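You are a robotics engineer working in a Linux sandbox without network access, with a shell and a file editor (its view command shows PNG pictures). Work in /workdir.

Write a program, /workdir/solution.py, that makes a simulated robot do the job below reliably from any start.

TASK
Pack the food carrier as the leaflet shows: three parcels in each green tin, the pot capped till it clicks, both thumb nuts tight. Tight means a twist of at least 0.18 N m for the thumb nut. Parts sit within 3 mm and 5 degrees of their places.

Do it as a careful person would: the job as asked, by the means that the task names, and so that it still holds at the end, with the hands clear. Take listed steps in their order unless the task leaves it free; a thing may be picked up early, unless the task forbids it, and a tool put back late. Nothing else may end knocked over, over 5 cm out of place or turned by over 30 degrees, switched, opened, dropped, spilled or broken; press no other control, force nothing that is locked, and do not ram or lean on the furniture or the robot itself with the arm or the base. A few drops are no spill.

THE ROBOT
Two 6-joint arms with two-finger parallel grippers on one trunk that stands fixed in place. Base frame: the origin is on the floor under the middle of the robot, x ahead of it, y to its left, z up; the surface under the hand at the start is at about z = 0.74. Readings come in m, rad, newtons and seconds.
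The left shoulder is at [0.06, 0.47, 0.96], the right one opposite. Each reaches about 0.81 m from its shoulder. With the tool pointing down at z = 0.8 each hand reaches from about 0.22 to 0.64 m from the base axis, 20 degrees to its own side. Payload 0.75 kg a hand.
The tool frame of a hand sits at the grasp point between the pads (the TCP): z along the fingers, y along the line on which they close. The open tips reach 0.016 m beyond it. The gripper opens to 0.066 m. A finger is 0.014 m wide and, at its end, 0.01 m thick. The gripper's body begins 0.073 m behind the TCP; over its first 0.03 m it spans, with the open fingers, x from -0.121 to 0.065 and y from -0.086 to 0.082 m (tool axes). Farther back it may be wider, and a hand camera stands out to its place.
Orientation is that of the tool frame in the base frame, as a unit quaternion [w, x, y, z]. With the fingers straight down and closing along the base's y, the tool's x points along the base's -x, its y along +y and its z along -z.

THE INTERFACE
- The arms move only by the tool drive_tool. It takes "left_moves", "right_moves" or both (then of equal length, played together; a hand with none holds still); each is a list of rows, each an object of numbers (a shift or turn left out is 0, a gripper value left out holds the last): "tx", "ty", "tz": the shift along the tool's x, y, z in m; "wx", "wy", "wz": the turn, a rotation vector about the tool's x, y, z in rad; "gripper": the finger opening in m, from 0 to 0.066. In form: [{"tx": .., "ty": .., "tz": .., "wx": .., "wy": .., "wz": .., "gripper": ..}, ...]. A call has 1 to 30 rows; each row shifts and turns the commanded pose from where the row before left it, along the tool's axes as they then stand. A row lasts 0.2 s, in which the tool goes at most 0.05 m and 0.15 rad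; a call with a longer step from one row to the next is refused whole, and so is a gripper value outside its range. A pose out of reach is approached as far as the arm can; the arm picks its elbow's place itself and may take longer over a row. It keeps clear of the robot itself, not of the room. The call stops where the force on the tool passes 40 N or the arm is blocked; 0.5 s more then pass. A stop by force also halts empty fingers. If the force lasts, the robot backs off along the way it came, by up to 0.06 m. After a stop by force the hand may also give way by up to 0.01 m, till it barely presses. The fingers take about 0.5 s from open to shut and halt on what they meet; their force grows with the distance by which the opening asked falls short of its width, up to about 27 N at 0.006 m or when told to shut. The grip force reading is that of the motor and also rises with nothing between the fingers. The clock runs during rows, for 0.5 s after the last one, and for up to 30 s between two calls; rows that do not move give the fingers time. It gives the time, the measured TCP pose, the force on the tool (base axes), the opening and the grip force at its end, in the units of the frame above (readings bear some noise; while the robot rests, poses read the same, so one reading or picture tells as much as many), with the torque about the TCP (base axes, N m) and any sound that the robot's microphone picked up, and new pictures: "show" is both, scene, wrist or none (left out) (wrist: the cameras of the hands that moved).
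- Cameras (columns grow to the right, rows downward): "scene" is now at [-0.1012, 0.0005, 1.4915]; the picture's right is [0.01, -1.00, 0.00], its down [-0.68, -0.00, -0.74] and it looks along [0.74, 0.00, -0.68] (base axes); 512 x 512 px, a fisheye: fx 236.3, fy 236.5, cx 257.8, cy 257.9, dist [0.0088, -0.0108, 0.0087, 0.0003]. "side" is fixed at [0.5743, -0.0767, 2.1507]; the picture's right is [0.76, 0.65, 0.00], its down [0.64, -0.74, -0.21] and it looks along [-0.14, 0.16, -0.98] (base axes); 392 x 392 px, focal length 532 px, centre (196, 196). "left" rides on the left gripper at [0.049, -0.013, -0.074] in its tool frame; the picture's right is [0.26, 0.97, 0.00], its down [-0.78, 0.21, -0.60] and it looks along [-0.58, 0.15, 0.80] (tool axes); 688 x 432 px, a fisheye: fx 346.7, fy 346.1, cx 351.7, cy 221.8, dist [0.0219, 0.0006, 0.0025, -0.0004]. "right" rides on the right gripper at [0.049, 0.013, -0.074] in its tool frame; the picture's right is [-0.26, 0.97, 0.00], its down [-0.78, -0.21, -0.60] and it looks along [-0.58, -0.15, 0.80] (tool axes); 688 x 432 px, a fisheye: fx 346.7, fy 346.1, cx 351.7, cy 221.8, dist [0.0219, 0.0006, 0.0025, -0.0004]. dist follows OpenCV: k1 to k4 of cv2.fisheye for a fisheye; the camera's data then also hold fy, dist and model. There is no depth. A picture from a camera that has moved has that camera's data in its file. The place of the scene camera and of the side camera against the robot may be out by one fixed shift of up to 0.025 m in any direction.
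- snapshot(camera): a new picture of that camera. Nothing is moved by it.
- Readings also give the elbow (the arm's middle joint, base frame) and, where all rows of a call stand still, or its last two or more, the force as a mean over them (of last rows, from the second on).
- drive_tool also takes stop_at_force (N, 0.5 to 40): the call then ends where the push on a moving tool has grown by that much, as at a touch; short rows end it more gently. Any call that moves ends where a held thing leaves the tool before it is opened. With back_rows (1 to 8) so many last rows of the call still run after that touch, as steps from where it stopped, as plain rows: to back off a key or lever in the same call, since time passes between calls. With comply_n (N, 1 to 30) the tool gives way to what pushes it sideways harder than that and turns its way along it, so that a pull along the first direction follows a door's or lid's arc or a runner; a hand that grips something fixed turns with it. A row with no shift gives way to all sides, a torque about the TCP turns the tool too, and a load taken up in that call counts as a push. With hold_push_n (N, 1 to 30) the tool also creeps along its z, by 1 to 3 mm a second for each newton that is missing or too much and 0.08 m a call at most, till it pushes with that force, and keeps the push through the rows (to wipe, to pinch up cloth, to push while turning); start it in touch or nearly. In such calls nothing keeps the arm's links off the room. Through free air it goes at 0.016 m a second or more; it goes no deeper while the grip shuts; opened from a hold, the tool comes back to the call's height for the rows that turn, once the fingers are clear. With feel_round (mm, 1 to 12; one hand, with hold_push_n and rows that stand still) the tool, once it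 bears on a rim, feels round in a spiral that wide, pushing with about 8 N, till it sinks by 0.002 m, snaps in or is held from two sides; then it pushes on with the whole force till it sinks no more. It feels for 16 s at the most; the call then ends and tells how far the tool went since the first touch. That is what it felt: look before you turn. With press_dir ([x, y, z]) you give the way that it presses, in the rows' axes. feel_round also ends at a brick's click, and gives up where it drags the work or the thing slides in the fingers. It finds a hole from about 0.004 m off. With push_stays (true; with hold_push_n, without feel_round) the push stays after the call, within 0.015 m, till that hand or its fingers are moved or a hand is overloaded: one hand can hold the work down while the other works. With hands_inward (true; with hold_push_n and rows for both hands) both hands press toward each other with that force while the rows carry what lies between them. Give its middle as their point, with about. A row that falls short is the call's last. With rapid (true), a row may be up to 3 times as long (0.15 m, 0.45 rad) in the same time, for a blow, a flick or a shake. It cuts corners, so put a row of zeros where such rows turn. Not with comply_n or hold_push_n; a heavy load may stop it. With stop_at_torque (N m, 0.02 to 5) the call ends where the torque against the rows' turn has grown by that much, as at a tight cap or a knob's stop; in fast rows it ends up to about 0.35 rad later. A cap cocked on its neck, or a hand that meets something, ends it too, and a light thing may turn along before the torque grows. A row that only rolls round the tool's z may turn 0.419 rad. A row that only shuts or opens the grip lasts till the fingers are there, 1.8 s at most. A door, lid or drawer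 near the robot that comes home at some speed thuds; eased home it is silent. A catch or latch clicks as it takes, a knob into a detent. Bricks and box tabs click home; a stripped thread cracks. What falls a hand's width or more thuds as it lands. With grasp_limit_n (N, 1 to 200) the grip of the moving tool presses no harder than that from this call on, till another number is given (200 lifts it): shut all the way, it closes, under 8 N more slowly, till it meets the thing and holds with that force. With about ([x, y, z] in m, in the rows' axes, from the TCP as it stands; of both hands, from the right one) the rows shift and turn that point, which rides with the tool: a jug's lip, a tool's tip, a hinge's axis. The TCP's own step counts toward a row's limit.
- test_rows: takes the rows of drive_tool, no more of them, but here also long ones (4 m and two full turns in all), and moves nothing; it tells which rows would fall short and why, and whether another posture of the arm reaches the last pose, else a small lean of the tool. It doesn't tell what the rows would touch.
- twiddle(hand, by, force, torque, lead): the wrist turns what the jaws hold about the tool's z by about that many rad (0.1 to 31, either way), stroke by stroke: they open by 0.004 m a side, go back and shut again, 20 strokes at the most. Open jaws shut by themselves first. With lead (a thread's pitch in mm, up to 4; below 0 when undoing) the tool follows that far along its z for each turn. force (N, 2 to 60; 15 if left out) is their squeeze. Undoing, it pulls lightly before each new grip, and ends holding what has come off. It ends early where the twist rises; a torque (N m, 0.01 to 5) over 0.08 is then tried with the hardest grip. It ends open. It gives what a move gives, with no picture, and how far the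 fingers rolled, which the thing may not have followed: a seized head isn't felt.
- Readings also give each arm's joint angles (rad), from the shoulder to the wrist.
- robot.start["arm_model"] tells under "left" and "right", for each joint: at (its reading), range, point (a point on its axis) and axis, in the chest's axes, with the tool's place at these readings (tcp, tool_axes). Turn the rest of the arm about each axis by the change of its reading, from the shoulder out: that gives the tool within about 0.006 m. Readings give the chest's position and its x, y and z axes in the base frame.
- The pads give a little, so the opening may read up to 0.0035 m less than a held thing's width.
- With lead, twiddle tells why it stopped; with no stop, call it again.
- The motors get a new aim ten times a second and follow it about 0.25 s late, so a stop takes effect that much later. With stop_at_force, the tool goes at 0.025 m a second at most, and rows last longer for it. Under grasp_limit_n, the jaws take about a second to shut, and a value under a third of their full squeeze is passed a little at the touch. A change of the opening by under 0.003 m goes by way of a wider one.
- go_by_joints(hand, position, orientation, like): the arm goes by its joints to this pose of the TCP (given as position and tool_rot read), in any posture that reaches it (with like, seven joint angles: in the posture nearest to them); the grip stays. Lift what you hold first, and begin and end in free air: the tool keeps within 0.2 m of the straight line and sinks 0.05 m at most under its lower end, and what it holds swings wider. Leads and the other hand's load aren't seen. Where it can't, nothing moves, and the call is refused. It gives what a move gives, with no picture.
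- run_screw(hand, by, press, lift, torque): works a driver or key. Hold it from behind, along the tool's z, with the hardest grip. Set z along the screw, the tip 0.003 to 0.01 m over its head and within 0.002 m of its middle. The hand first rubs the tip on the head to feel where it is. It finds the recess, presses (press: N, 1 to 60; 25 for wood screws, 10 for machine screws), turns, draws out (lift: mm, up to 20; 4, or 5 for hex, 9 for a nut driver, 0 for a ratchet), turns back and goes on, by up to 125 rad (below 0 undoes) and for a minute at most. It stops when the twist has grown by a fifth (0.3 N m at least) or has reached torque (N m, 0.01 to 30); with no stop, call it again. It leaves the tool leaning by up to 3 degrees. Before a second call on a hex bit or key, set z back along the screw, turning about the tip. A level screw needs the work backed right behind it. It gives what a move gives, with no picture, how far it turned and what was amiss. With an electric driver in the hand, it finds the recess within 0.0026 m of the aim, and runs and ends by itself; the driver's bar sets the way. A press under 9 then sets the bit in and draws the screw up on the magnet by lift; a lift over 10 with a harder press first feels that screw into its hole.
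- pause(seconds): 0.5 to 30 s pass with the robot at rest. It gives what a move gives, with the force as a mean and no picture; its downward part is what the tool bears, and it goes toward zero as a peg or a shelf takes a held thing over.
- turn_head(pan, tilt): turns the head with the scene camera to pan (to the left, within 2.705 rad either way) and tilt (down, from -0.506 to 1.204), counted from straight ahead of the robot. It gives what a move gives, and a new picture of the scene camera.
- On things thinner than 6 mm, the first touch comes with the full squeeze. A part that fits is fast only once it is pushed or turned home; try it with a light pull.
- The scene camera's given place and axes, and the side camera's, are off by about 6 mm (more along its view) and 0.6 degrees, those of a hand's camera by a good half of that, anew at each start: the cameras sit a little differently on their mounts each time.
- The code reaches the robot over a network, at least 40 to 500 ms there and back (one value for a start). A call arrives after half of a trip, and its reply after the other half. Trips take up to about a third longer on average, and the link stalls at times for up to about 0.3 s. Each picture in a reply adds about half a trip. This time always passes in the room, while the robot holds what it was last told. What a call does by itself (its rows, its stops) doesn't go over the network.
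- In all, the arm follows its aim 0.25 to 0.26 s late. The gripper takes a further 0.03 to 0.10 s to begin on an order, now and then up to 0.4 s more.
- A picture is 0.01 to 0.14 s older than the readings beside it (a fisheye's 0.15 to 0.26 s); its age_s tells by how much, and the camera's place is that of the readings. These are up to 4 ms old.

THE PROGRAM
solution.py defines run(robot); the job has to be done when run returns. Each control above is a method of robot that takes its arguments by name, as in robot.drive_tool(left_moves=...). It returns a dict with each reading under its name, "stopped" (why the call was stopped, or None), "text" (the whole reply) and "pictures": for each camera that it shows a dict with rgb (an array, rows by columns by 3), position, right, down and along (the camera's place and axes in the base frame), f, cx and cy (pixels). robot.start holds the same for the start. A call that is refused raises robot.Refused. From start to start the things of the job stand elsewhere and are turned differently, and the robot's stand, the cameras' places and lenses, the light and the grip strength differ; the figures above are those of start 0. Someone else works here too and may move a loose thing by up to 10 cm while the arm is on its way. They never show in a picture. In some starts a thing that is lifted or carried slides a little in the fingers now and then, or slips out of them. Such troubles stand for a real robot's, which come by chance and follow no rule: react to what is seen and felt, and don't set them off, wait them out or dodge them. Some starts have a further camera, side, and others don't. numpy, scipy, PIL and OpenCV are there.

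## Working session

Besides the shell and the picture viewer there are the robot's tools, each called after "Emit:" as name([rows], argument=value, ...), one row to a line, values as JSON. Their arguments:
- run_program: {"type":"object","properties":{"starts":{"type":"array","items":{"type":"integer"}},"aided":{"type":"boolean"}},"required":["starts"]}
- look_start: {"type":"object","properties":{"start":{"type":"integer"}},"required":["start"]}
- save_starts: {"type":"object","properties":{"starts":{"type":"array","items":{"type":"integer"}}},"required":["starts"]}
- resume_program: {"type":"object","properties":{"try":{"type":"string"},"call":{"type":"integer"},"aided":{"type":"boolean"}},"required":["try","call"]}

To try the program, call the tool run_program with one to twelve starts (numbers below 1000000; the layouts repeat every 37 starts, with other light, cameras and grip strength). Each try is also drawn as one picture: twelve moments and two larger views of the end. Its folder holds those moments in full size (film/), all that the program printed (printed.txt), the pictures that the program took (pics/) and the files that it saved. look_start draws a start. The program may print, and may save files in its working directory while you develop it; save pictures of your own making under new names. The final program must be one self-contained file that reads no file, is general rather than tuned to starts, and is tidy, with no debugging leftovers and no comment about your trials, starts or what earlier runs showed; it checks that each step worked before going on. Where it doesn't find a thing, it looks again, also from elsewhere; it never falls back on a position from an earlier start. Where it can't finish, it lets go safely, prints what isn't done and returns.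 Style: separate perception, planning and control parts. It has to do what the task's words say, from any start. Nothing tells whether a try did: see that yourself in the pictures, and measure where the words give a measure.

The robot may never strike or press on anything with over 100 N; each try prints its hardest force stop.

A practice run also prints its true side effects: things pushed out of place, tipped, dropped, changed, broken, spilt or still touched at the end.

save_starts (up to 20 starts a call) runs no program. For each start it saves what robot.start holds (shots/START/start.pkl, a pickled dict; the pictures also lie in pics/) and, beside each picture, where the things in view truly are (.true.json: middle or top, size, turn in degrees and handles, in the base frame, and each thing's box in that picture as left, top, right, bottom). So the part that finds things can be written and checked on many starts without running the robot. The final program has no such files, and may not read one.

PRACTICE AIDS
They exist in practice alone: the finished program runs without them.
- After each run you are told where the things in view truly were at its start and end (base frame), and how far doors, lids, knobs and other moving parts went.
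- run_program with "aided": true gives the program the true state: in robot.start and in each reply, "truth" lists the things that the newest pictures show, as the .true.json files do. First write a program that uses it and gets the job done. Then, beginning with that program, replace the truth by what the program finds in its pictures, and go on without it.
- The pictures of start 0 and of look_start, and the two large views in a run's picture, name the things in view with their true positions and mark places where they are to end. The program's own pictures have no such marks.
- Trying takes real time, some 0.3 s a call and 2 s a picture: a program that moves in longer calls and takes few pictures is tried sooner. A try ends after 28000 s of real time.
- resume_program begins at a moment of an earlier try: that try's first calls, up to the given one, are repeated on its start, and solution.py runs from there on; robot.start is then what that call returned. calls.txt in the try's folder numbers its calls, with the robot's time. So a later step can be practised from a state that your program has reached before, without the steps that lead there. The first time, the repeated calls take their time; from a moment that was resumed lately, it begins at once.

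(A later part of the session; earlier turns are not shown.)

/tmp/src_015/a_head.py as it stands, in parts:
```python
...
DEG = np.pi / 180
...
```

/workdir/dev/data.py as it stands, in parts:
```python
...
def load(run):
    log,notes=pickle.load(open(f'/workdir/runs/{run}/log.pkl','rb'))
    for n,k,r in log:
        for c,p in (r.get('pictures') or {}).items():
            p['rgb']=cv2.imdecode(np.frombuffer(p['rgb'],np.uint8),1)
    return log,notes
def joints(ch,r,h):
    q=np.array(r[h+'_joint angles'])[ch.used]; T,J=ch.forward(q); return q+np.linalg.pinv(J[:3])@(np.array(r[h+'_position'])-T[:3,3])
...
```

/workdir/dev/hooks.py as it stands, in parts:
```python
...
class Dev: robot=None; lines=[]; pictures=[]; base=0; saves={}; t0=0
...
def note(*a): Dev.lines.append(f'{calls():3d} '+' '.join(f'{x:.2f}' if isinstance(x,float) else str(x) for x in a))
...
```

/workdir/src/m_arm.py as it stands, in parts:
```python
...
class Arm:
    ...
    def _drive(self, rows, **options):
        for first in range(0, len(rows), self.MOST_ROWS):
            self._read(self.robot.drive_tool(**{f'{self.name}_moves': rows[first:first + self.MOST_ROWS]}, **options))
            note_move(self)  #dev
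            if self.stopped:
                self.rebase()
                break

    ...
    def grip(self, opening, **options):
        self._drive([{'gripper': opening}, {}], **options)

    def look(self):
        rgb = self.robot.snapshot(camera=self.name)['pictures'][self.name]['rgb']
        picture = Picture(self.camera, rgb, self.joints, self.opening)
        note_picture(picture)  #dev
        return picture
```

```bash
cd /workdir; cat src/l_room.py src/k_chain.py; cat dev/hooks.py; cat rs.py bx.sh dev/x5.py
```

```text
# ======================================================================================
# Planning: what an arm reaches, and what it has to keep clear of
# ======================================================================================

class Reach:
    """Which tool poses suit an arm. Its methods take stacks of poses."""

    def __init__(self, chain):
        self.chain = chain
        shoulder, elbow, wrist = chain.points[[1, 2, 4]]
        self.upper, self.fore, self.hand = np.linalg.norm([elbow - shoulder, wrist - elbow, chain.tool[:3, 3] - wrist], axis=1)
        self.longest = 0.977 * (self.upper + self.fore)

    @property
    def shoulder(self):
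        return self.chain.base.pose[:3, 3]

    def outward(self, point):
        return np.arctan2(*(point - self.shoulder)[1::-1])

    def wrists(self, tools):
        """Where the wrist is, seen from the shoulder."""
        return tools[..., :3, 3] - self.hand * tools[..., :3, 2] - self.shoulder

    def forearms(self, tools):
        wrists = self.wrists(tools)
        span = np.linalg.norm(wrists, axis=-1, keepdims=True)
        dip = np.arccos(np.clip((span ** 2 + self.fore ** 2 - self.upper ** 2) / (2 * span * self.fore), -1, 1)) - np.arcsin(wrists[..., 2:] / span)
        return unit(wrists * (1, 1, 0)) * np.cos(dip) - UP * np.sin(dip)

    def wrist_angles(self, tools):
        """The forearm's roll, the wrist's bend and the hand's twist."""
        forearms, fingers, closing = self.forearms(tools), tools[..., :3, 2], tools[..., :3, 1]
        hinge = unit(np.cross(forearms, fingers))
        roll, bend = np.arccos(np.clip([dot(hinge, unit(np.cross(UP, forearms))), dot(forearms, fingers)], -1, 1))
        return roll, bend, np.arctan2(dot(np.cross(closing, hinge), fingers), dot(closing, hinge))

    def strain(self, tools):
        """A cost that rises toward each of the arm's limits and is infinite beyond them."""
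        wrists, (roll, bend, twist) = self.wrists(tools), self.wrist_angles(tools)
        ranges = [(np.linalg.norm(wrists, axis=-1), 0.5, self.longest), (flat_distance(wrists, 0), 0.34, 0.19), (roll, 0, 75 * DEG),
                  (bend, 45 * DEG, 14 * DEG), (bend, 95 * DEG, 116 * DEG), (np.abs(twist), 90 * DEG, 160 * DEG)]
        shares = np.maximum([(value - easy) / (limit - easy) for value, easy, limit in ranges], 0)
        return np.where(shares.max(0) < 1, 2 * (shares ** 4).sum(0), np.inf)

    def bearings(self, tool):
        """The wrist's bearing from the shoulder, and the hand's yaw counted so that it never winds past the wrist's stops."""
        x, y, _ = self.wrists(tool)
        rough = np.arctan2(y, x) + self.wrist_angles(tool)[2]
        return np.arctan2(y, x), rough + wrapped(np.arctan2(-tool[0, 1], tool[1, 1]) - rough)

    def sweep(self, start, goal):
        """Poses from one to the other, on an arc round the shoulder and at the start's height."""
        (bearing, yaw), (last_bearing, last_yaw) = self.bearings(start), self.bearings(goal)
        radius, last_radius = flat_distance(self.wrists(np.array([start, goal])), 0)
        rest = rotvec_of(turn(UP * (yaw - last_yaw)) @ goal[:3, :3] @ start[:3, :3].T)
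        count = 2 + int(max(flat_distance(start[:3, 3], goal[:3, 3]) / 0.015, abs(last_yaw - yaw) / 0.1, np.linalg.norm(rest) / 0.1))
        tools = []
        for share in np.linspace(0, 1, count):
            rotation = turn(UP * (last_yaw - yaw) * share) @ turn(rest * share) @ start[:3, :3]
            wrist = self.shoulder + heading(bearing + (last_bearing - bearing) * share) * (radius + (last_radius - radius) * share)
            tools.append(at_height(pose(wrist + self.hand * rotation[:, 2], rotation), start[2, 3]))
        return np.array(tools)

    def drawn_in(self, tools):
        """These poses, each drawn toward the shoulder as far as is needed to reach it."""
        wrists, tools = self.wrists(tools), tools.copy()
        beyond = flat_distance(wrists, 0) - np.sqrt((self.longest + 3 * MM) ** 2 - wrists[:, 2] ** 2)
        tools[:, :3, 3] -= unit(wrists * (1, 1, 0)) * np.maximum(beyond, 0)[:, None]
        return tools


def slab(z, x_from, x_to, y_from, y_to):
    """Points that fill a level rectangle; it is given in mm."""
    x, y = (np.linspace(a, b, 1 + int(np.ceil(abs(b - a) / 7))) for a, b in ((x_from, x_to), (y_from, y_to)))
    return np.array(list(itertools.product(x, y, [z]))) * MM


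@functools.cache
def hand_points(name, opening):
    """Points on those faces of a hand that can meet something below it, in the tool's axes."""
    sections = [(16, -3, 10, 10), (6, -5, 11, 10), (-6, -9, 13, 11), (-20, -14, 17, 17), (-40, -24, 26, 24), (-60, -30, 30, 28)]
    finger = np.vstack([slab(z, a, b, 0, thickness) for z, a, b, thickness in sections]) + (0, opening / 2, 0)
    lens = -13 if name == 'left' else 13
    rail = [slab(-73, -24, 24, -84, 84), slab(-98, -38, -30, -84, 84), slab(-98, 30, 38, -84, 84)]
    camera = [slab(-68, 42, 65, lens - 14, lens + 14), slab(-85, 30, 65, lens - 20, lens + 20), slab(-120, 45, 65, -35, 35)]
    box = [slab(-90, -105, -95, -25, 25), slab(-96, -88, -88, -25, 25), slab(-100, -81, -74, -25, 25), slab(-106, -67, -45, -25, 25), slab(-108, -120, -112, -25, 25)]
    return np.vstack([finger, finger * (1, -1, 1), *rail, *camera, *box])


@dataclass(frozen=True)
class Solid:
    """An upright box with round edges, or a ring, as a part of a thing."""
    radius: float
    top: float
    x: float = 0.0
    y: float = 0.0
    half_x: float = 0.0
    half_y: float = 0.0
    hollow: float = -1.0

    def gaps(self, points):
        x, y, z = points.T
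        along, across = np.maximum(np.abs(x - self.x) - self.half_x, 0), np.maximum(np.abs(y - self.y) - self.half_y, 0)
        distance = np.sqrt(along ** 2 + across ** 2)
        return np.maximum(np.maximum(distance - self.radius, self.hollow - distance), z - self.top)


def at_both_rods(radius, top):
    return [Solid(radius, top, side * S.rod_x) for side in (-1, 1)]


TIN_SOLIDS = [Solid(67 * MM, 38 * MM), *at_both_rods(S.ear_r, S.ear_z)]
TIN_FROM_INSIDE = [Solid(85 * MM, 38 * MM, hollow=66 * MM)]
SOLIDS = {
    FRAME: [Solid(S.plate_r, S.plate_z), *at_both_rods(13 * MM, S.plate_z), *at_both_rods(5 * MM, S.rod_z)],
    GREEN_TIN: TIN_SOLIDS,
    SAUCE_TIN: TIN_SOLIDS,
    LID: [Solid(67 * MM, 14 * MM), Solid(7 * MM, 44 * MM, half_x=36 * MM), *at_both_rods(S.ear_r, S.lid_ear_z)],
    PARCEL: [Solid(2 * MM, 17 * MM, half_x=31 * MM, half_y=12.5 * MM)],
    POT: [Solid(S.pot_r, 26 * MM)],
    CAP: [Solid(S.cap_r, 10 * MM)],
    NUT: [Solid(S.nut_r, 16 * MM)],
}


@functools.cache
def foot_points(kind):
    """Points that fill a part's underside."""
    grid = slab(0, -88, 88, -66, 66) if kind in ROUND_PARTS else slab(0, -33, 33, -33, 33)
    return grid[np.min([solid.gaps(grid) for solid in SOLIDS[kind]], 0) < 4 * MM]


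class Room:
    """The obstacles on the table, for a hand that works at the focus."""

    AMPLE = 27 * MM

    def __init__(self, ground, things, focus=None):
        self.leaflet, self.bodies = ground and ground.leaflet, []
        for thing in things:
            inside = focus is not None and thing.kind in TINS and flat_distance(focus, thing.position) < 55 * MM
            self.bodies.append((thing.pose, TIN_FROM_INSIDE if inside else SOLIDS[thing.kind]))
        if ground:
            (x, y), top = TRAY_HALF_SIZE - 3 * MM, TRAY_RIM_Z - TABLE_Z
            self.bodies.append((ground.tray, [rim for side in (-1, 1) for rim in (
                Solid(3 * MM, top, x=side * x, half_y=y), Solid(3 * MM, top, y=side * y, half_x=x))]))

    def gaps(self, points):
        """How far each row of points stays from all obstacles."""
        flat = points.reshape(-1, 3)
        (x, y, z), gaps = flat.T.astype(np.float32), np.full(len(flat), self.AMPLE)
        for placed, solids in self.bodies:
            extent = max(np.hypot(abs(s.x) + s.half_x, abs(s.y) + s.half_y) + s.radius for s in solids) + self.AMPLE
            near = np.flatnonzero(z < float(placed[2, 3] + max(s.top for s in solids) + self.AMPLE))
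            near = near[(x[near] - placed[0, 3]) ** 2 + (y[near] - placed[1, 3]) ** 2 < extent ** 2]
            local = apply(inverse(placed), flat[near])
            gaps[near] = np.min([gaps[near]] + [solid.gaps(local) for solid in solids], 0)
        gaps = np.minimum(gaps, np.maximum(x - PLATFORM_FRONT_X, z - PLATFORM_TOP_Z))
        if self.leaflet is not None:
            x, y, z = apply(inverse(self.leaflet), flat).T
            sides = z * np.sin(LEAFLET_LEAN) - x * np.cos(LEAFLET_LEAN), np.abs(y) - LEAFLET_HALF_WIDTH, z - LEAFLET_HEIGHT
            gaps = np.minimum(gaps, np.max(sides, 0))
        return gaps.reshape(points.shape[:-1]).min(-1)


def points_of(reach, tools, body):
    """Where the points of a body that rides on the tool are at each of these poses, with those of the forearm's underside."""
    forearms = reach.forearms(tools)[:, None]
    side = unit(np.cross(UP, forearms))
    axis = reach.shoulder + reach.wrists(tools)[:, None] - forearms * np.linspace(0, 0.2, 11)[:, None]
    forearm = [axis + np.cross(side, forearms) * 35 * MM + side * offset for offset in (-25 * MM, 0, 25 * MM)]
    return np.concatenate([body @ np.swapaxes(tools[:, :3, :3], 1, 2) + tools[:, None, :3, 3], *forearm], 1)


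def route(reach, room, body, start, goal, margin=25 * MM):
    """The legs from one pose to another: up, across no higher than is needed, and down."""
    tools = reach.sweep(start, goal)
    heights = np.full(len(tools), min(start[2, 3], goal[2, 3]))
    heights[[0, -1]] = start[2, 3], goal[2, 3] + 12 * MM
    for _ in range(30):
        tools[:, 2, 3] = heights
        short = room.gaps(points_of(reach, reach.drawn_in(tools), body)) < margin
        if not short.any():
            break
        heights += short * 10 * MM
    heights = np.minimum(np.maximum.accumulate(heights), np.maximum.accumulate(heights[::-1])[::-1])
    ahead = np.abs(np.arange(len(tools))[:, None] - np.arange(len(tools)))
    tools[:, 2, 3] = (heights - 15 * MM * np.maximum(ahead - 2, 0)).max(1)
    tools = reach.drawn_in(tools)
    return [[tools[0]], list(tools[1:]), [goal]]


# ======================================================================================
# The arms' kinematics
# ======================================================================================

class Estimate:
    """A pose that is fitted to pictures, with where it is expected and how far off that may be."""

    def __init__(self, expected, spread):
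        self.pose = expected
        self.expect(expected, spread)

    def expect(self, expected, spread):
        self.expected, self.spread = expected, np.array(spread, float)

    def error(self):
        return difference(self.pose, self.expected)

    def move(self, step):
        self.pose = nudged(self.pose, step)


class JointOffsets:
    """How far the joints truly stand from their readings."""

    def __init__(self):
        self.angles, self.spread = np.zeros(6), np.array([0.8, 0.4, 0.4, 2.5, 2.0, 3.0]) * DEG

    def error(self):
        return self.angles

    def move(self, step):
        self.angles = self.angles + step


class Chain:
    """One arm as the robot's own model has it, and how the true arm differs from that."""

    def __init__(self, model, chest):
        self.used = [j for j, axis in enumerate(model['axis']) if np.any(axis)]
        self.rest = np.array(model['at'])[self.used]
        self.limits = np.array(model['range'])[self.used]
        self.points = apply(chest, np.array(model['point'])[self.used])
        self.axes = unit(np.array(model['axis'])[self.used]) @ chest[:3, :3].T
        self.tool = chest @ pose(model['tcp'], Rotation.from_matrix(np.array(model['tool_axes']).T).as_matrix())
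        self.shoulder = self.points[1]
        self.offsets = JointOffsets()
        self.base = Estimate(pose(self.shoulder), [6 * MM, 2.5 * MM, 3 * MM, 0.25 * DEG, 0.35 * DEG, 0.01 * DEG])

    def forward(self, joints):
        """The tool's pose as the robot reads it, and its Jacobian."""
        rotation, shift = np.eye(3), np.zeros(3)
        points, axes = np.empty((6, 3)), np.empty((6, 3))
        for j, angle in enumerate(joints - self.rest):
            points[j], axes[j] = rotation @ self.points[j] + shift, rotation @ self.axes[j]
            rotation = rotation @ turn(self.axes[j] * angle)
            shift = points[j] - rotation @ self.points[j]
        tool = pose(shift, rotation) @ self.tool
        return tool, np.vstack([np.cross(axes, tool[:3, 3] - points).T, axes.T])

    def true_forward(self, joints):
        """Where the tool truly is at these readings, and its Jacobian."""
        tool, jacobian = self.forward(joints + self.offsets.angles)
        return self.base.pose @ shifted(tool, -self.shoulder), jacobian

    def solve(self, target, seed):
        """The readings near the seed at which the tool truly has this pose, or None."""
        joints = seed.copy()
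        for _ in range(30):
            tool, jacobian = self.true_forward(joints)
            error = difference(target, tool)
            if np.abs(error).max() < 1e-6:
                return joints
            step = np.linalg.solve(jacobian.T @ jacobian + 1e-7 * np.eye(6), jacobian.T @ error)
            joints = joints + step * min(1.0, 0.5 / np.abs(step).max())
        return None

# ---- development hooks
import pickle, io, base64, zlib, time, traceback
np.set_printoptions(precision=1,suppress=True,linewidth=220)
class Dev: robot=None; lines=[]; pictures=[]; base=0; saves={}; t0=0
class Logged:
    def __init__(s,robot): s._r=robot; s.start=robot.start; s.Refused=robot.Refused; s.log=[('start',{},robot.start)]
    def __getattr__(s,name):
        f=getattr(s._r,name)
        def g(**kw):
            r=f(**kw); s.log.append((name,kw,{k:v for k,v in r.items() if k!='pictures'})); return r
        return g
def calls(): return Dev.base+len(Dev.robot.log)-1 if Dev.robot else 0
def note(*a): Dev.lines.append(f'{calls():3d} '+' '.join(f'{x:.2f}' if isinstance(x,float) else str(x) for x in a))
def md(d): return np.asarray(d)/([MM]*3+[DEG]*3)
def note_move(a):
    extra=[l[:200] for l in odd_lines(a.text) if not l.startswith('stop')]
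    note(' ',a.name[0],'p',a.pose[:3,3]*1e3,'e',md(difference(a.pose,a.aimed)),'F',a.force,'w',a.opening*1e3,a.stopped or '',*extra)
def note_picture(p): p.i=calls(); p.marks=[]; p.state=[]; Dev.pictures.append(p)
def note_fit(*sightings):
    for s in sightings:
        if getattr(s.picture,'state',None) is not None and s.thing: s.picture.state.append((s.thing.kind.name,s.thing.pose.copy()))
        if hasattr(s.picture,'marks'): s.picture.marks.append((s.picture.project(apply(s.placed,s.points)),(s.weights>0.25)&(np.abs(s.misses())<1.5),s.visible))
def truth_of(kind,near):
    names={'carrier frame':FRAME,'ribbed tin':GREEN_TIN,'sauce tin':SAUCE_TIN,'carrier lid':LID,'steamed leaf parcel':PARCEL,'chilli paste pot':POT,'pot cap':CAP,'thumb nut':NUT}
    T=[r['truth'] for n,k,r in Dev.robot.log if r.get('truth')]
    c=[t for t in (T[-1] if T else []) if names.get(t['name']) is kind and np.linalg.norm(np.subtract(t['centre'],near))<0.09]
    return min(c,key=lambda t:np.linalg.norm(np.subtract(t['centre'],near))) if c else None
def note_thing(tag,th,*more):
    c=apply(th.pose,(0,0,th.kind.height/2)); t=truth_of(th.kind,c)
    e='' if t is None else f"err {(c-t['centre'])*1e3} yaw {wrapped(yaw_of(th.pose)/DEG-t['yaw'],180):.1f} truetilt {t['tilt']}"
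    note(tag,th.kind.name,th.position*1e3,f'yaw {yaw_of(th.pose)/DEG:.1f} tilt {tilt_of(th.pose)/DEG:.1f}',e,*more)
class Saver(pickle.Pickler):
    def persistent_id(s,o):
        if isinstance(o,type) and globals().get(o.__name__) is o and o.__module__==Dev.__module__: return ('g',o.__name__)
        if isinstance(o,Kind): return ('k',o.name)
        if isinstance(o,Logged): return ('r','')
        if isinstance(o,Picture): return ('n','')
    def reducer_override(s,o):
        if type(o).__module__==Dev.__module__ and not isinstance(o,type) and hasattr(o,'__dict__'): return object.__new__,(type(o),),o.__dict__
        return NotImplemented
class Loader(pickle.Unpickler):
    def persistent_load(s,p): return {'g':lambda:globals()[p[1]],'k':lambda:[k for k in KINDS if k.name==p[1]][0],'r':lambda:Dev.robot,'n':lambda:None}[p[0]]()
def frozen(o):
    b=io.BytesIO(); Saver(b).dump(o); return b.getvalue()
def thawed(b): return Loader(io.BytesIO(b)).load()
def checkpoint(name,job):
    Dev.saves[calls()]=(name,frozen(job)); note('== checkpoint',name,'t',Dev.robot.log[-1][2].get('time_s',''),'cpu',time.process_time()-Dev.t0)
def dump():
    open('notes.txt','w').write('\n'.join(Dev.lines)+'\n')
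    pics=[dict(i=p.i,h='left' if p.camera.chain.shoulder[1]>0 else 'right',jpg=cv2.imencode('.png',p.rgb)[1].tobytes(),joints=p.joints,opening=p.opening,marks=p.marks,state=p.state,white=p.white) for p in Dev.pictures]
    pickle.dump(dict(pics=pics,saves=Dev.saves,log=[(n,k,{a:b for a,b in r.items() if a!='pictures'}) for n,k,r in Dev.robot.log],base=Dev.base),open('log.pkl','wb'))
real_run=globals().get('run')
def run(robot):
    Dev.robot=Logged(robot); Dev.t0=time.process_time()
    try: (globals().get('body') or real_run)(Dev.robot)
    except Exception: note(traceback.format_exc()); print(calls(),[l for l in Dev.lines if 'checkpoint' in l][-1:],traceback.format_exc().splitlines()[-1])
    finally: dump()
def odd_lines(text):
    import re
    return [l for l in text.split('\n') if not re.match(r'(left|right)_(pos|tool|force|wrist|grip|finger|joint|elbow|mean)|time_s|chest|head pan|.*joints allow',l)]
#!/usr/bin/env python3
# rs.py run:call [body file] : builds solution.py to resume from that checkpoint
import sys,pickle,base64,zlib,subprocess
run,call=sys.argv[1].split(':'); r,s=run.split('_'); D=pickle.load(open(f'/workdir/runs/{int(r):03d}_start{s}/log.pkl','rb'))
if call not in map(str,D['saves']): print({k:v[0] for k,v in D['saves'].items()}); sys.exit()
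blob=base64.b64encode(zlib.compress(D['saves'][int(call)][1])).decode()
body=open(sys.argv[2]).read() if len(sys.argv)>2 else 'def resumed(job): job.work()\n'
open('/tmp/res.py','w').write(f"\nDev.base={call}\ndef body(robot): resumed(thawed(zlib.decompress(base64.b64decode('{blob}'))))\n"+body)
subprocess.run(['/workdir/bx.sh','/tmp/res.py']); print(D['saves'][int(call)][0])
#!/bin/bash
cd /workdir; cat src/a_head.py src/b_dims.py src/k_chain.py src/c_pictures.py src/d_outlines.py src/e_fit.py src/f_detect.py src/g_*.py $(ls src/l_*.py src/m_*.py src/n_*.py 2>/dev/null) dev/hooks.py "$@" > solution.py; python3 -c "import ast;ast.parse(open('/workdir/solution.py').read())"

def body(robot):
    job=Job(robot); job.hands.survey()
    job.work(skip=(2,3,4,6,7,8))
```

```bash
cd /workdir; ls runs/018_start0 runs/018_start0/film; cat runs/018_start0/printed.txt | tail; python3 - <<'E'
import pickle
D=pickle.load(open('/workdir/runs/018_start0/log.pkl','rb'))
for i,e in enumerate(D['log']):
    if e[0]=='twiddle':
        print(i,e[1]); print(e[2]['text']); print([k for k in e[2]]); print(D['log'][i-2][2].get('left_joint angles'))
        break
for t in D['log'][-2][2].get('truth',[]) or D['log'][-1][2].get('truth',[]): print(t)
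print(D['log'][0][2]['arm_model']['left'])
E
```

```text
runs/018_start0:
calls.txt
film
film.png
log.pkl
notes.txt
pics
printed.txt
solution.py

runs/018_start0/film:
00_0s.png
01_27s.png
02_66s.png
03_91s.png
04_129s.png
05_187s.png
06_239s.png
07_342s.png
08_422s.png
09_527s.png
10_853s.png
11_950s.png
321 {'hand': 'left', 'by': 6.28, 'force': 15, 'torque': 0.25, 'lead': 1.0}
time_s: 648.1
left_position: [0.3009, 0.2022, 0.885]
left_tool_rot: [0.009, 0.87, 0.492, -0.029]
left_force: [2.0, -1.3, 1.0]
left_mean force: [2.86, -2.36, 1.22]
left_wrist_torque: [0.11, -0.03, -0.04]
left_grip_width: 0.066
left_finger_force: 0.0
left_joint angles: [0.805, 0.162, 0.0, 1.981, 0.072, 0.998, -1.347]
left_elbow: [0.1356, 0.3937, 1.2484]
right_position: [0.2987, -0.3533, 1.0278]
right_tool_rot: [0.003, -0.006, 1.0, 0.001]
right_force: [-0.8, -0.4, 0.0]
right_mean force: [0.12, -0.03, -0.07]
right_wrist_torque: [0.02, 0.0, -0.02]
right_grip_width: 0.0371
right_finger_force: 0.0
right_joint angles: [0.456, -0.304, 0.0, 1.997, -0.002, 1.445, 0.443]
right_elbow: [0.0312, -0.4831, 1.2615]
chest position: [0.0001, 0.0, 0.9599]
chest axes: [[1.0, 0.0, 0.0], [0.0, 1.0, 0.0], [0.0, 0.0, 1.0]]
head pan, tilt: [0.005, 0.745]
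fingers rolled: 6.283
strokes: 6
['stopped', 'text', 'time_s', 'left_position', 'left_tool_rot', 'left_force', 'left_mean force', 'left_wrist_torque', 'left_grip_width', 'left_finger_force', 'left_joint angles', 'left_elbow', 'right_position', 'right_tool_rot', 'right_force', 'right_mean force', 'right_wrist_torque', 'right_grip_width', 'right_finger_force', 'right_joint angles', 'right_elbow', 'chest position', 'chest axes', 'head pan, tilt', 'fingers rolled', 'strokes', 'truth']
[0.799, 0.143, 0.0, 1.972, 0.08, 1.026, -0.915]
{'name': 'carrier frame', 'centre': [0.298, 0.281, 0.809], 'size': [0.184, 0.14, 0.138], 'yaw': -88.0, 'tilt': 0, 'foot_top_z': [0.74, 0.878]}
{'name': 'ribbed tin', 'centre': [0.299, 0.281, 0.766], 'size': [0.177, 0.134, 0.038], 'yaw': -88.0, 'tilt': 0, 'foot_top_z': [0.747, 0.785]}
{'name': 'steamed leaf parcel', 'centre': [0.255, 0.042, 0.753], 'size': [0.066, 0.029, 0.017], 'yaw': -117.0, 'tilt': 0, 'foot_top_z': [0.744, 0.761]}
{'name': 'steamed leaf parcel', 'centre': [0.344, 0.043, 0.753], 'size': [0.066, 0.029, 0.017], 'yaw': 21.0, 'tilt': 0, 'foot_top_z': [0.744, 0.761]}
{'name': 'steamed leaf parcel', 'centre': [0.514, -0.208, 0.749], 'size': [0.066, 0.029, 0.017], 'yaw': 55.0, 'tilt': 0, 'foot_top_z': [0.74, 0.757]}
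{'name': 'ribbed tin', 'centre': [0.298, 0.282, 0.804], 'size': [0.177, 0.134, 0.038], 'yaw': 92.0, 'tilt': 0, 'foot_top_z': [0.785, 0.823]}
{'name': 'steamed leaf parcel', 'centre': [0.433, -0.254, 0.749], 'size': [0.066, 0.029, 0.017], 'yaw': -77.0, 'tilt': 0, 'foot_top_z': [0.74, 0.757]}
{'name': 'steamed leaf parcel', 'centre': [0.262, -0.232, 0.749], 'size': [0.066, 0.029, 0.017], 'yaw': -134.0, 'tilt': 0, 'foot_top_z': [0.74, 0.757]}
{'name': 'steamed leaf parcel', 'centre': [0.523, -0.105, 0.749], 'size': [0.066, 0.029, 0.017], 'yaw': 131.0, 'tilt': 0, 'foot_top_z': [0.74, 0.757]}
{'name': 'sauce tin', 'centre': [0.298, 0.282, 0.842], 'size': [0.177, 0.134, 0.038], 'yaw': 92.0, 'tilt': 0, 'foot_top_z': [0.823, 0.861]}
{'name': 'chilli paste pot', 'centre': [0.297, 0.282, 0.84], 'size': [0.048, 0.048, 0.026], 'yaw': 25.0, 'tilt': 0, 'foot_top_z': [0.827, 0.853]}
{'name': 'carrier lid', 'centre': [0.298, 0.281, 0.883], 'size': [0.177, 0.132, 0.044], 'yaw': 92.0, 'tilt': 0, 'foot_top_z': [0.861, 0.905]}
{'name': 'pot cap', 'centre': [0.297, 0.282, 0.851], 'size': [0.055, 0.055, 0.01], 'yaw': -73.0, 'tilt': 0, 'foot_top_z': [0.846, 0.856]}
{'name': 'thumb nut', 'centre': [0.301, 0.202, 0.879], 'size': [0.026, 0.025, 0.016], 'yaw': 63.0, 'tilt': 0, 'foot_top_z': [0.871, 0.887]}
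{'name': 'thumb nut', 'centre': [0.295, 0.36, 0.878], 'size': [0.026, 0.025, 0.016], 'yaw': -141.0, 'tilt': 0, 'foot_top_z': [0.87, 0.886]}
{'name': 'press cradle', 'centre': [0.3, -0.39, 0.748], 'size': [0.138, 0.123, 0.017], 'yaw': -90.0, 'tilt': 0, 'foot_top_z': [0.74, 0.757]}
{'at': [0.2597, 0.13945, 0.0, 1.44635, -0.00122, 1.57097, 0.25552], 'range': [[-3.05433, 3.05433], [-1.81514, 1.22173], [0.0, 0.0], [0.03491, 3.10669], [-3.05433, 3.05433], [-1.8326, 2.19911], [-3.05433, 3.05433]], 'point': [[0.06, 0.47, -0.0481], [0.06, 0.47, 0.0], [0.06, 0.47, 0.0], [0.1573, 0.4442, 0.2888], [0.3506, 0.3928, 0.2858], [0.4472, 0.3671, 0.2843], [0.4457, 0.3677, 0.1796]], 'axis': [[0.0, 0.0, -1.0], [0.2568, 0.9665, 0.0], [0.0, 0.0, 0.0], [0.2568, 0.9665, 0.0], [-0.9664, 0.2567, 0.0149], [0.2568, 0.9665, 0.0013], [0.0142, -0.0051, 0.9999]], 'slides': [False, False, False, False, False, False, False], 'tcp': [0.4444, 0.3682, 0.0846], 'tool_axes': [[-0.9999, 0.0033, 0.0134], [0.0034, 1.0, 0.0051], [-0.0134, 0.0051, -0.9999]]}
```

View /workdir/runs/018_start0/film.png

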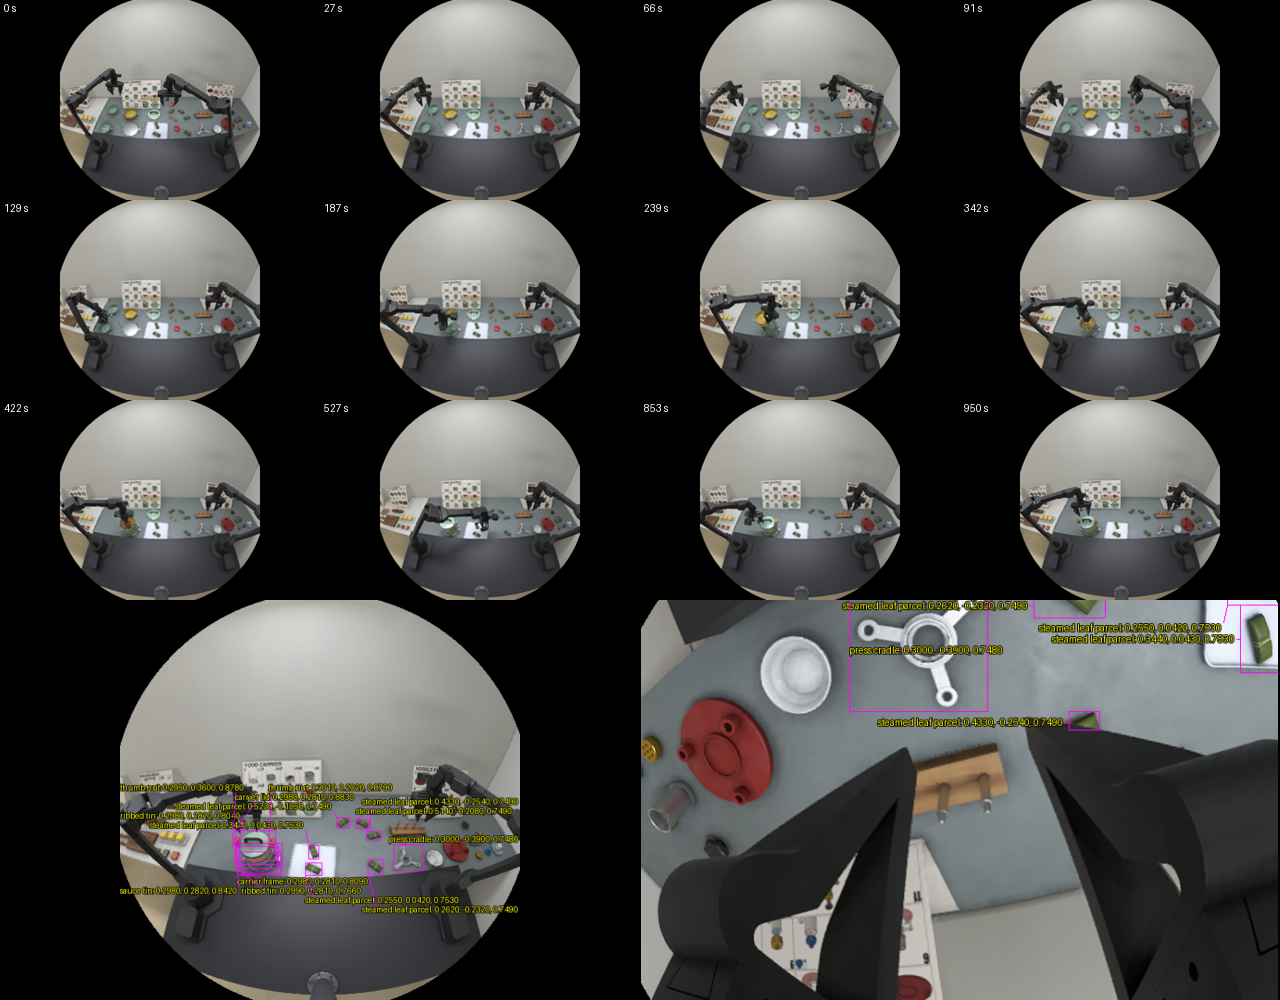

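```bash
cd /workdir; cat pv.py | head -30; ./pv.py 2 1 raw 18_0:271,320,322,331; grep -n "frame frame" runs/018_start0/notes.txt | tail -2
```

```text
#!/usr/bin/env python3
# pv.py cols scale [crop=x0,y0,x1,y1] [raw] run:i,i,i ...
import sys,pickle,cv2,numpy as np,os,glob
cols,sc=int(sys.argv[1]),float(sys.argv[2]); crop=None; raw=False; ims=[]
if os.path.exists('v/a.png'): os.remove('v/a.png')
for a in sys.argv[3:]:
    if a.startswith('crop='): crop=[int(x) for x in a[5:].split(',')]; continue
    if a=='raw': raw=True; continue
    run,idx=a.split(':'); r,s=run.split('_'); D=pickle.load(open(glob.glob(f'runs/{int(r):03d}_start{s}')[0]+'/log.pkl','rb'))
    for i in idx.split(','):
        p=min(D['pics'],key=lambda p:abs(p['i']-int(i)))
        im=cv2.imdecode(np.frombuffer(p['jpg'],np.uint8),1); im=np.clip(im/p['white']*125,0,255).astype(np.uint8)[...,::-1]
        x0,y0,x1,y1=crop or (0,0,688,432); im=cv2.resize(np.ascontiguousarray(im[y0:y1,x0:x1]),None,fx=sc,fy=sc,interpolation=cv2.INTER_CUBIC if sc>1 else cv2.INTER_AREA)
        for uv,ok,vis in ([] if raw else p['marks']):
            for u,o,v in zip(uv,ok,vis):
                if np.abs(u).max()<3000: cv2.circle(im,tuple(int(z) for z in (u-(x0,y0)+.5)*sc*4-2),5,(0,255,0) if o else (0,0,255) if v else (255,120,0),-1,shift=2)
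        cv2.putText(im,f"{run}:{p['i']}",(4,14),0,.5,(255,0,255)); ims.append(im)
H=max(i.shape[0] for i in ims);W=max(i.shape[1] for i in ims); ims=[np.pad(i,((0,H-i.shape[0]),(0,W-i.shape[1]),(0,0))) for i in ims]
while len(ims)%cols: ims.append(ims[0]*0)
cv2.imwrite('v/a.png',np.vstack([np.hstack(ims[i:i+cols]) for i in range(0,len(ims),cols)]))
468:331 frame frame [291.  283.2 739.6] yaw 96.8 tilt 0.0 err [-3.   4.3 -0.4] yaw 0.8 truetilt 0
564:401 frame frame [295.4 284.6 739.5] yaw 93.3 tilt 0.0 err [-2.6  3.6 -0.5] yaw 1.3 truetilt 0
```

View /workdir/v/a.png

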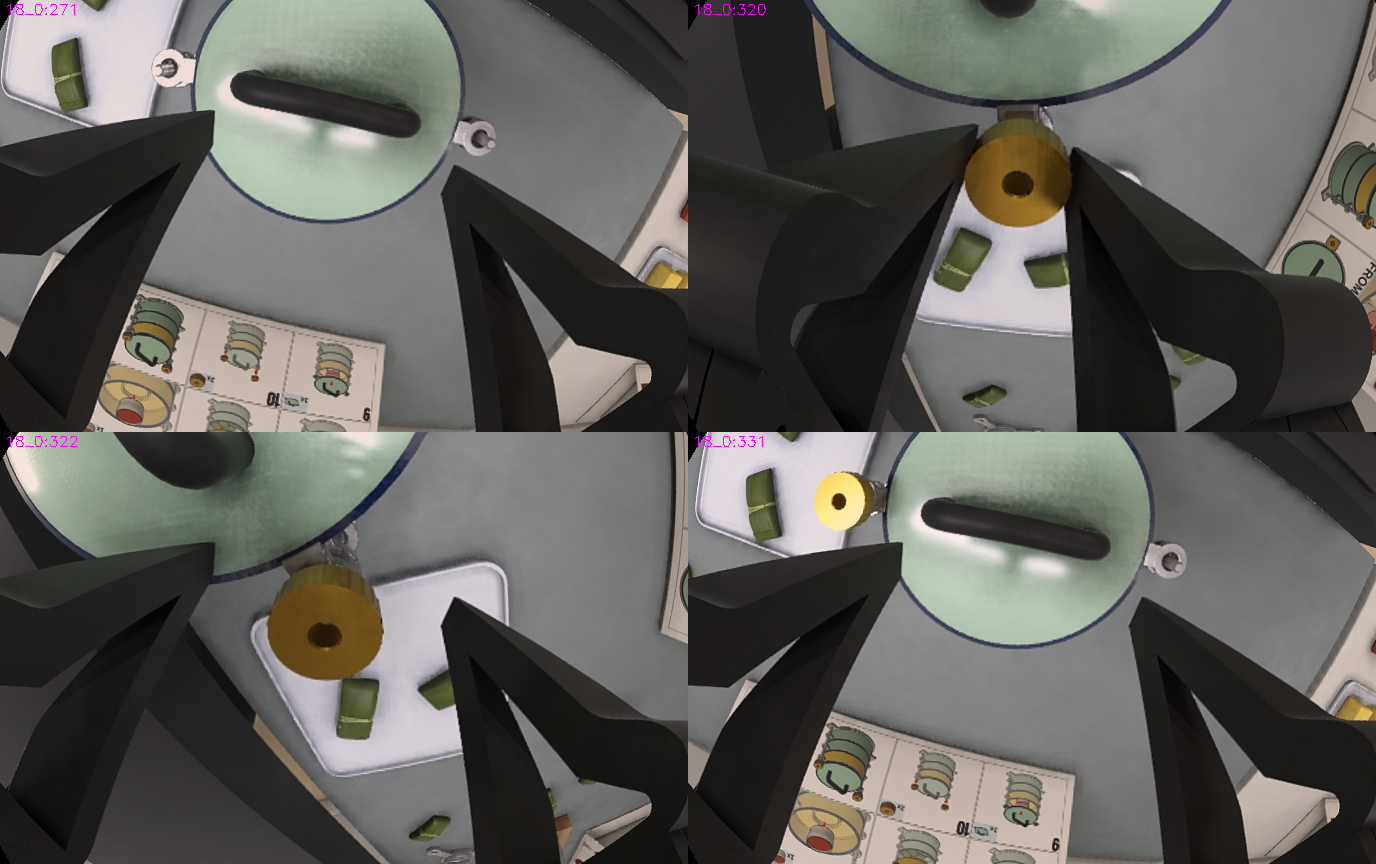

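```bash
cd /workdir; cat > dev/x6.py <<'E'
def truths(*names):
    T=[r['truth'] for n,k,r in Dev.robot.log if r.get('truth')][-1]
    return [(t['name'][-5:],t['centre'],t['yaw'],t['tilt']) for t in T if t['name'] in names and t['centre'][2]>0.8]
def tq(): return np.array(Dev.robot.log[-1][2]['left_wrist_torque'])*1e3
def resumed(job):
    hands=job.hands; arm=hands.arms['left']
    def roll(to,step,**o):
        a=arm.joints[5]-to; n=int(np.ceil(abs(a)/step))
        arm._drive([{'wz':float(a/n)} for _ in range(n)]+[{}],**o)
        note('   j6',float(arm.joints[5]),'to',float(to),'tq',tq(),'sq',arm.squeeze)
    roll(-2.6,0.3,stop_at_torque=0.15)
    arm.look(); note(truths('thumb nut','carrier frame'))
    for k in range(11):
        arm.grip(0.032)
        if k in (1,2): arm._drive([{'tz':0.0015},{}])
        roll(2.6,0.4)
        arm.grip(0.0,grasp_limit_n=20)
        roll(-2.6,0.2,stop_at_torque=0.15)
        stopped=arm.stopped
        arm.look(); note(truths('thumb nut','carrier frame'))
        if stopped: break
    for k in range(8):
        arm._drive([{'wz':0.03},{'wz':0.03},{},{}]); note('   j6',float(arm.joints[5]/DEG),'tq',tq())
        arm.look(); note(truths('thumb nut','carrier frame'))
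    arm.grip(0.035)
    arm._drive([{'tz':-0.02},{'tz':-0.02},{}]); arm.look(); note(truths('thumb nut','carrier frame'))
E
./rs.py 18_0:320 dev/x6.py
```

```text
nut on
```

Emit:
resume_program(try="018_start0", call=320, aided=true)

```text
start 0: the program ran to its end; ended at 746 s after 78 calls; force stops 0; side effects: none; picture: runs/019_start0/film.png
truly, at the start (base frame, m): carrier frame middle [0.296, 0.281, 0.809], turned -85.0 degrees; ribbed tin middle [0.272, 0.543, 0.759], turned -92.0 degrees; steamed leaf parcel middle [0.254, 0.042, 0.753], turned -117.0 degrees; steamed leaf parcel middle [0.344, 0.043, 0.753], turned 21.0 degrees; steamed leaf parcel middle [0.514, -0.208, 0.749], turned 55.0 degrees; ribbed tin middle [0.51, 0.54, 0.759], turned -168.0 degrees; steamed leaf parcel middle [0.433, -0.254, 0.749], turned -77.0 degrees; steamed leaf parcel middle [0.262, -0.232, 0.749], turned -134.0 degrees; steamed leaf parcel middle [0.523, -0.105, 0.749], turned 131.0 degrees; sauce tin middle [0.464, 0.313, 0.759], turned -90.0 degrees; chilli paste pot middle [0.617, -0.115, 0.753], turned -65.0 degrees; carrier lid middle [0.486, 0.075, 0.762], turned -90.0 degrees; pot cap middle [0.315, -0.14, 0.745], turned -17.0 degrees; thumb nut middle [0.412, -0.138, 0.748], turned 94.0 degrees; thumb nut middle [0.442, -0.092, 0.748], turned -108.0 degrees; parcel tray middle [0.293, 0.043, 0.745], turned -95.0 degrees
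truly, at the end (base frame, m): carrier frame middle [0.309, 0.28, 0.809], turned -70.0 degrees; ribbed tin middle [0.309, 0.281, 0.766], turned -70.0 degrees; steamed leaf parcel middle [0.255, 0.042, 0.753], turned -117.0 degrees; steamed leaf parcel middle [0.344, 0.043, 0.753], turned 21.0 degrees; steamed leaf parcel middle [0.514, -0.208, 0.749], turned 55.0 degrees; ribbed tin middle [0.31, 0.28, 0.804], turned 110.0 degrees; steamed leaf parcel middle [0.433, -0.254, 0.749], turned -77.0 degrees; steamed leaf parcel middle [0.262, -0.232, 0.749], turned -134.0 degrees; steamed leaf parcel middle [0.523, -0.105, 0.749], turned 131.0 degrees; sauce tin middle [0.309, 0.28, 0.842], turned 110.0 degrees; chilli paste pot middle [0.31, 0.28, 0.84], turned 48.0 degrees; carrier lid middle [0.31, 0.279, 0.884], turned 110.0 degrees; pot cap middle [0.31, 0.28, 0.851], turned -50.0 degrees; thumb nut middle [0.336, 0.206, 0.874], turned 94.0 degrees; thumb nut middle [0.442, -0.092, 0.748], turned -108.0 degrees; parcel tray middle [0.293, 0.043, 0.745], turned -95.0 degrees
```

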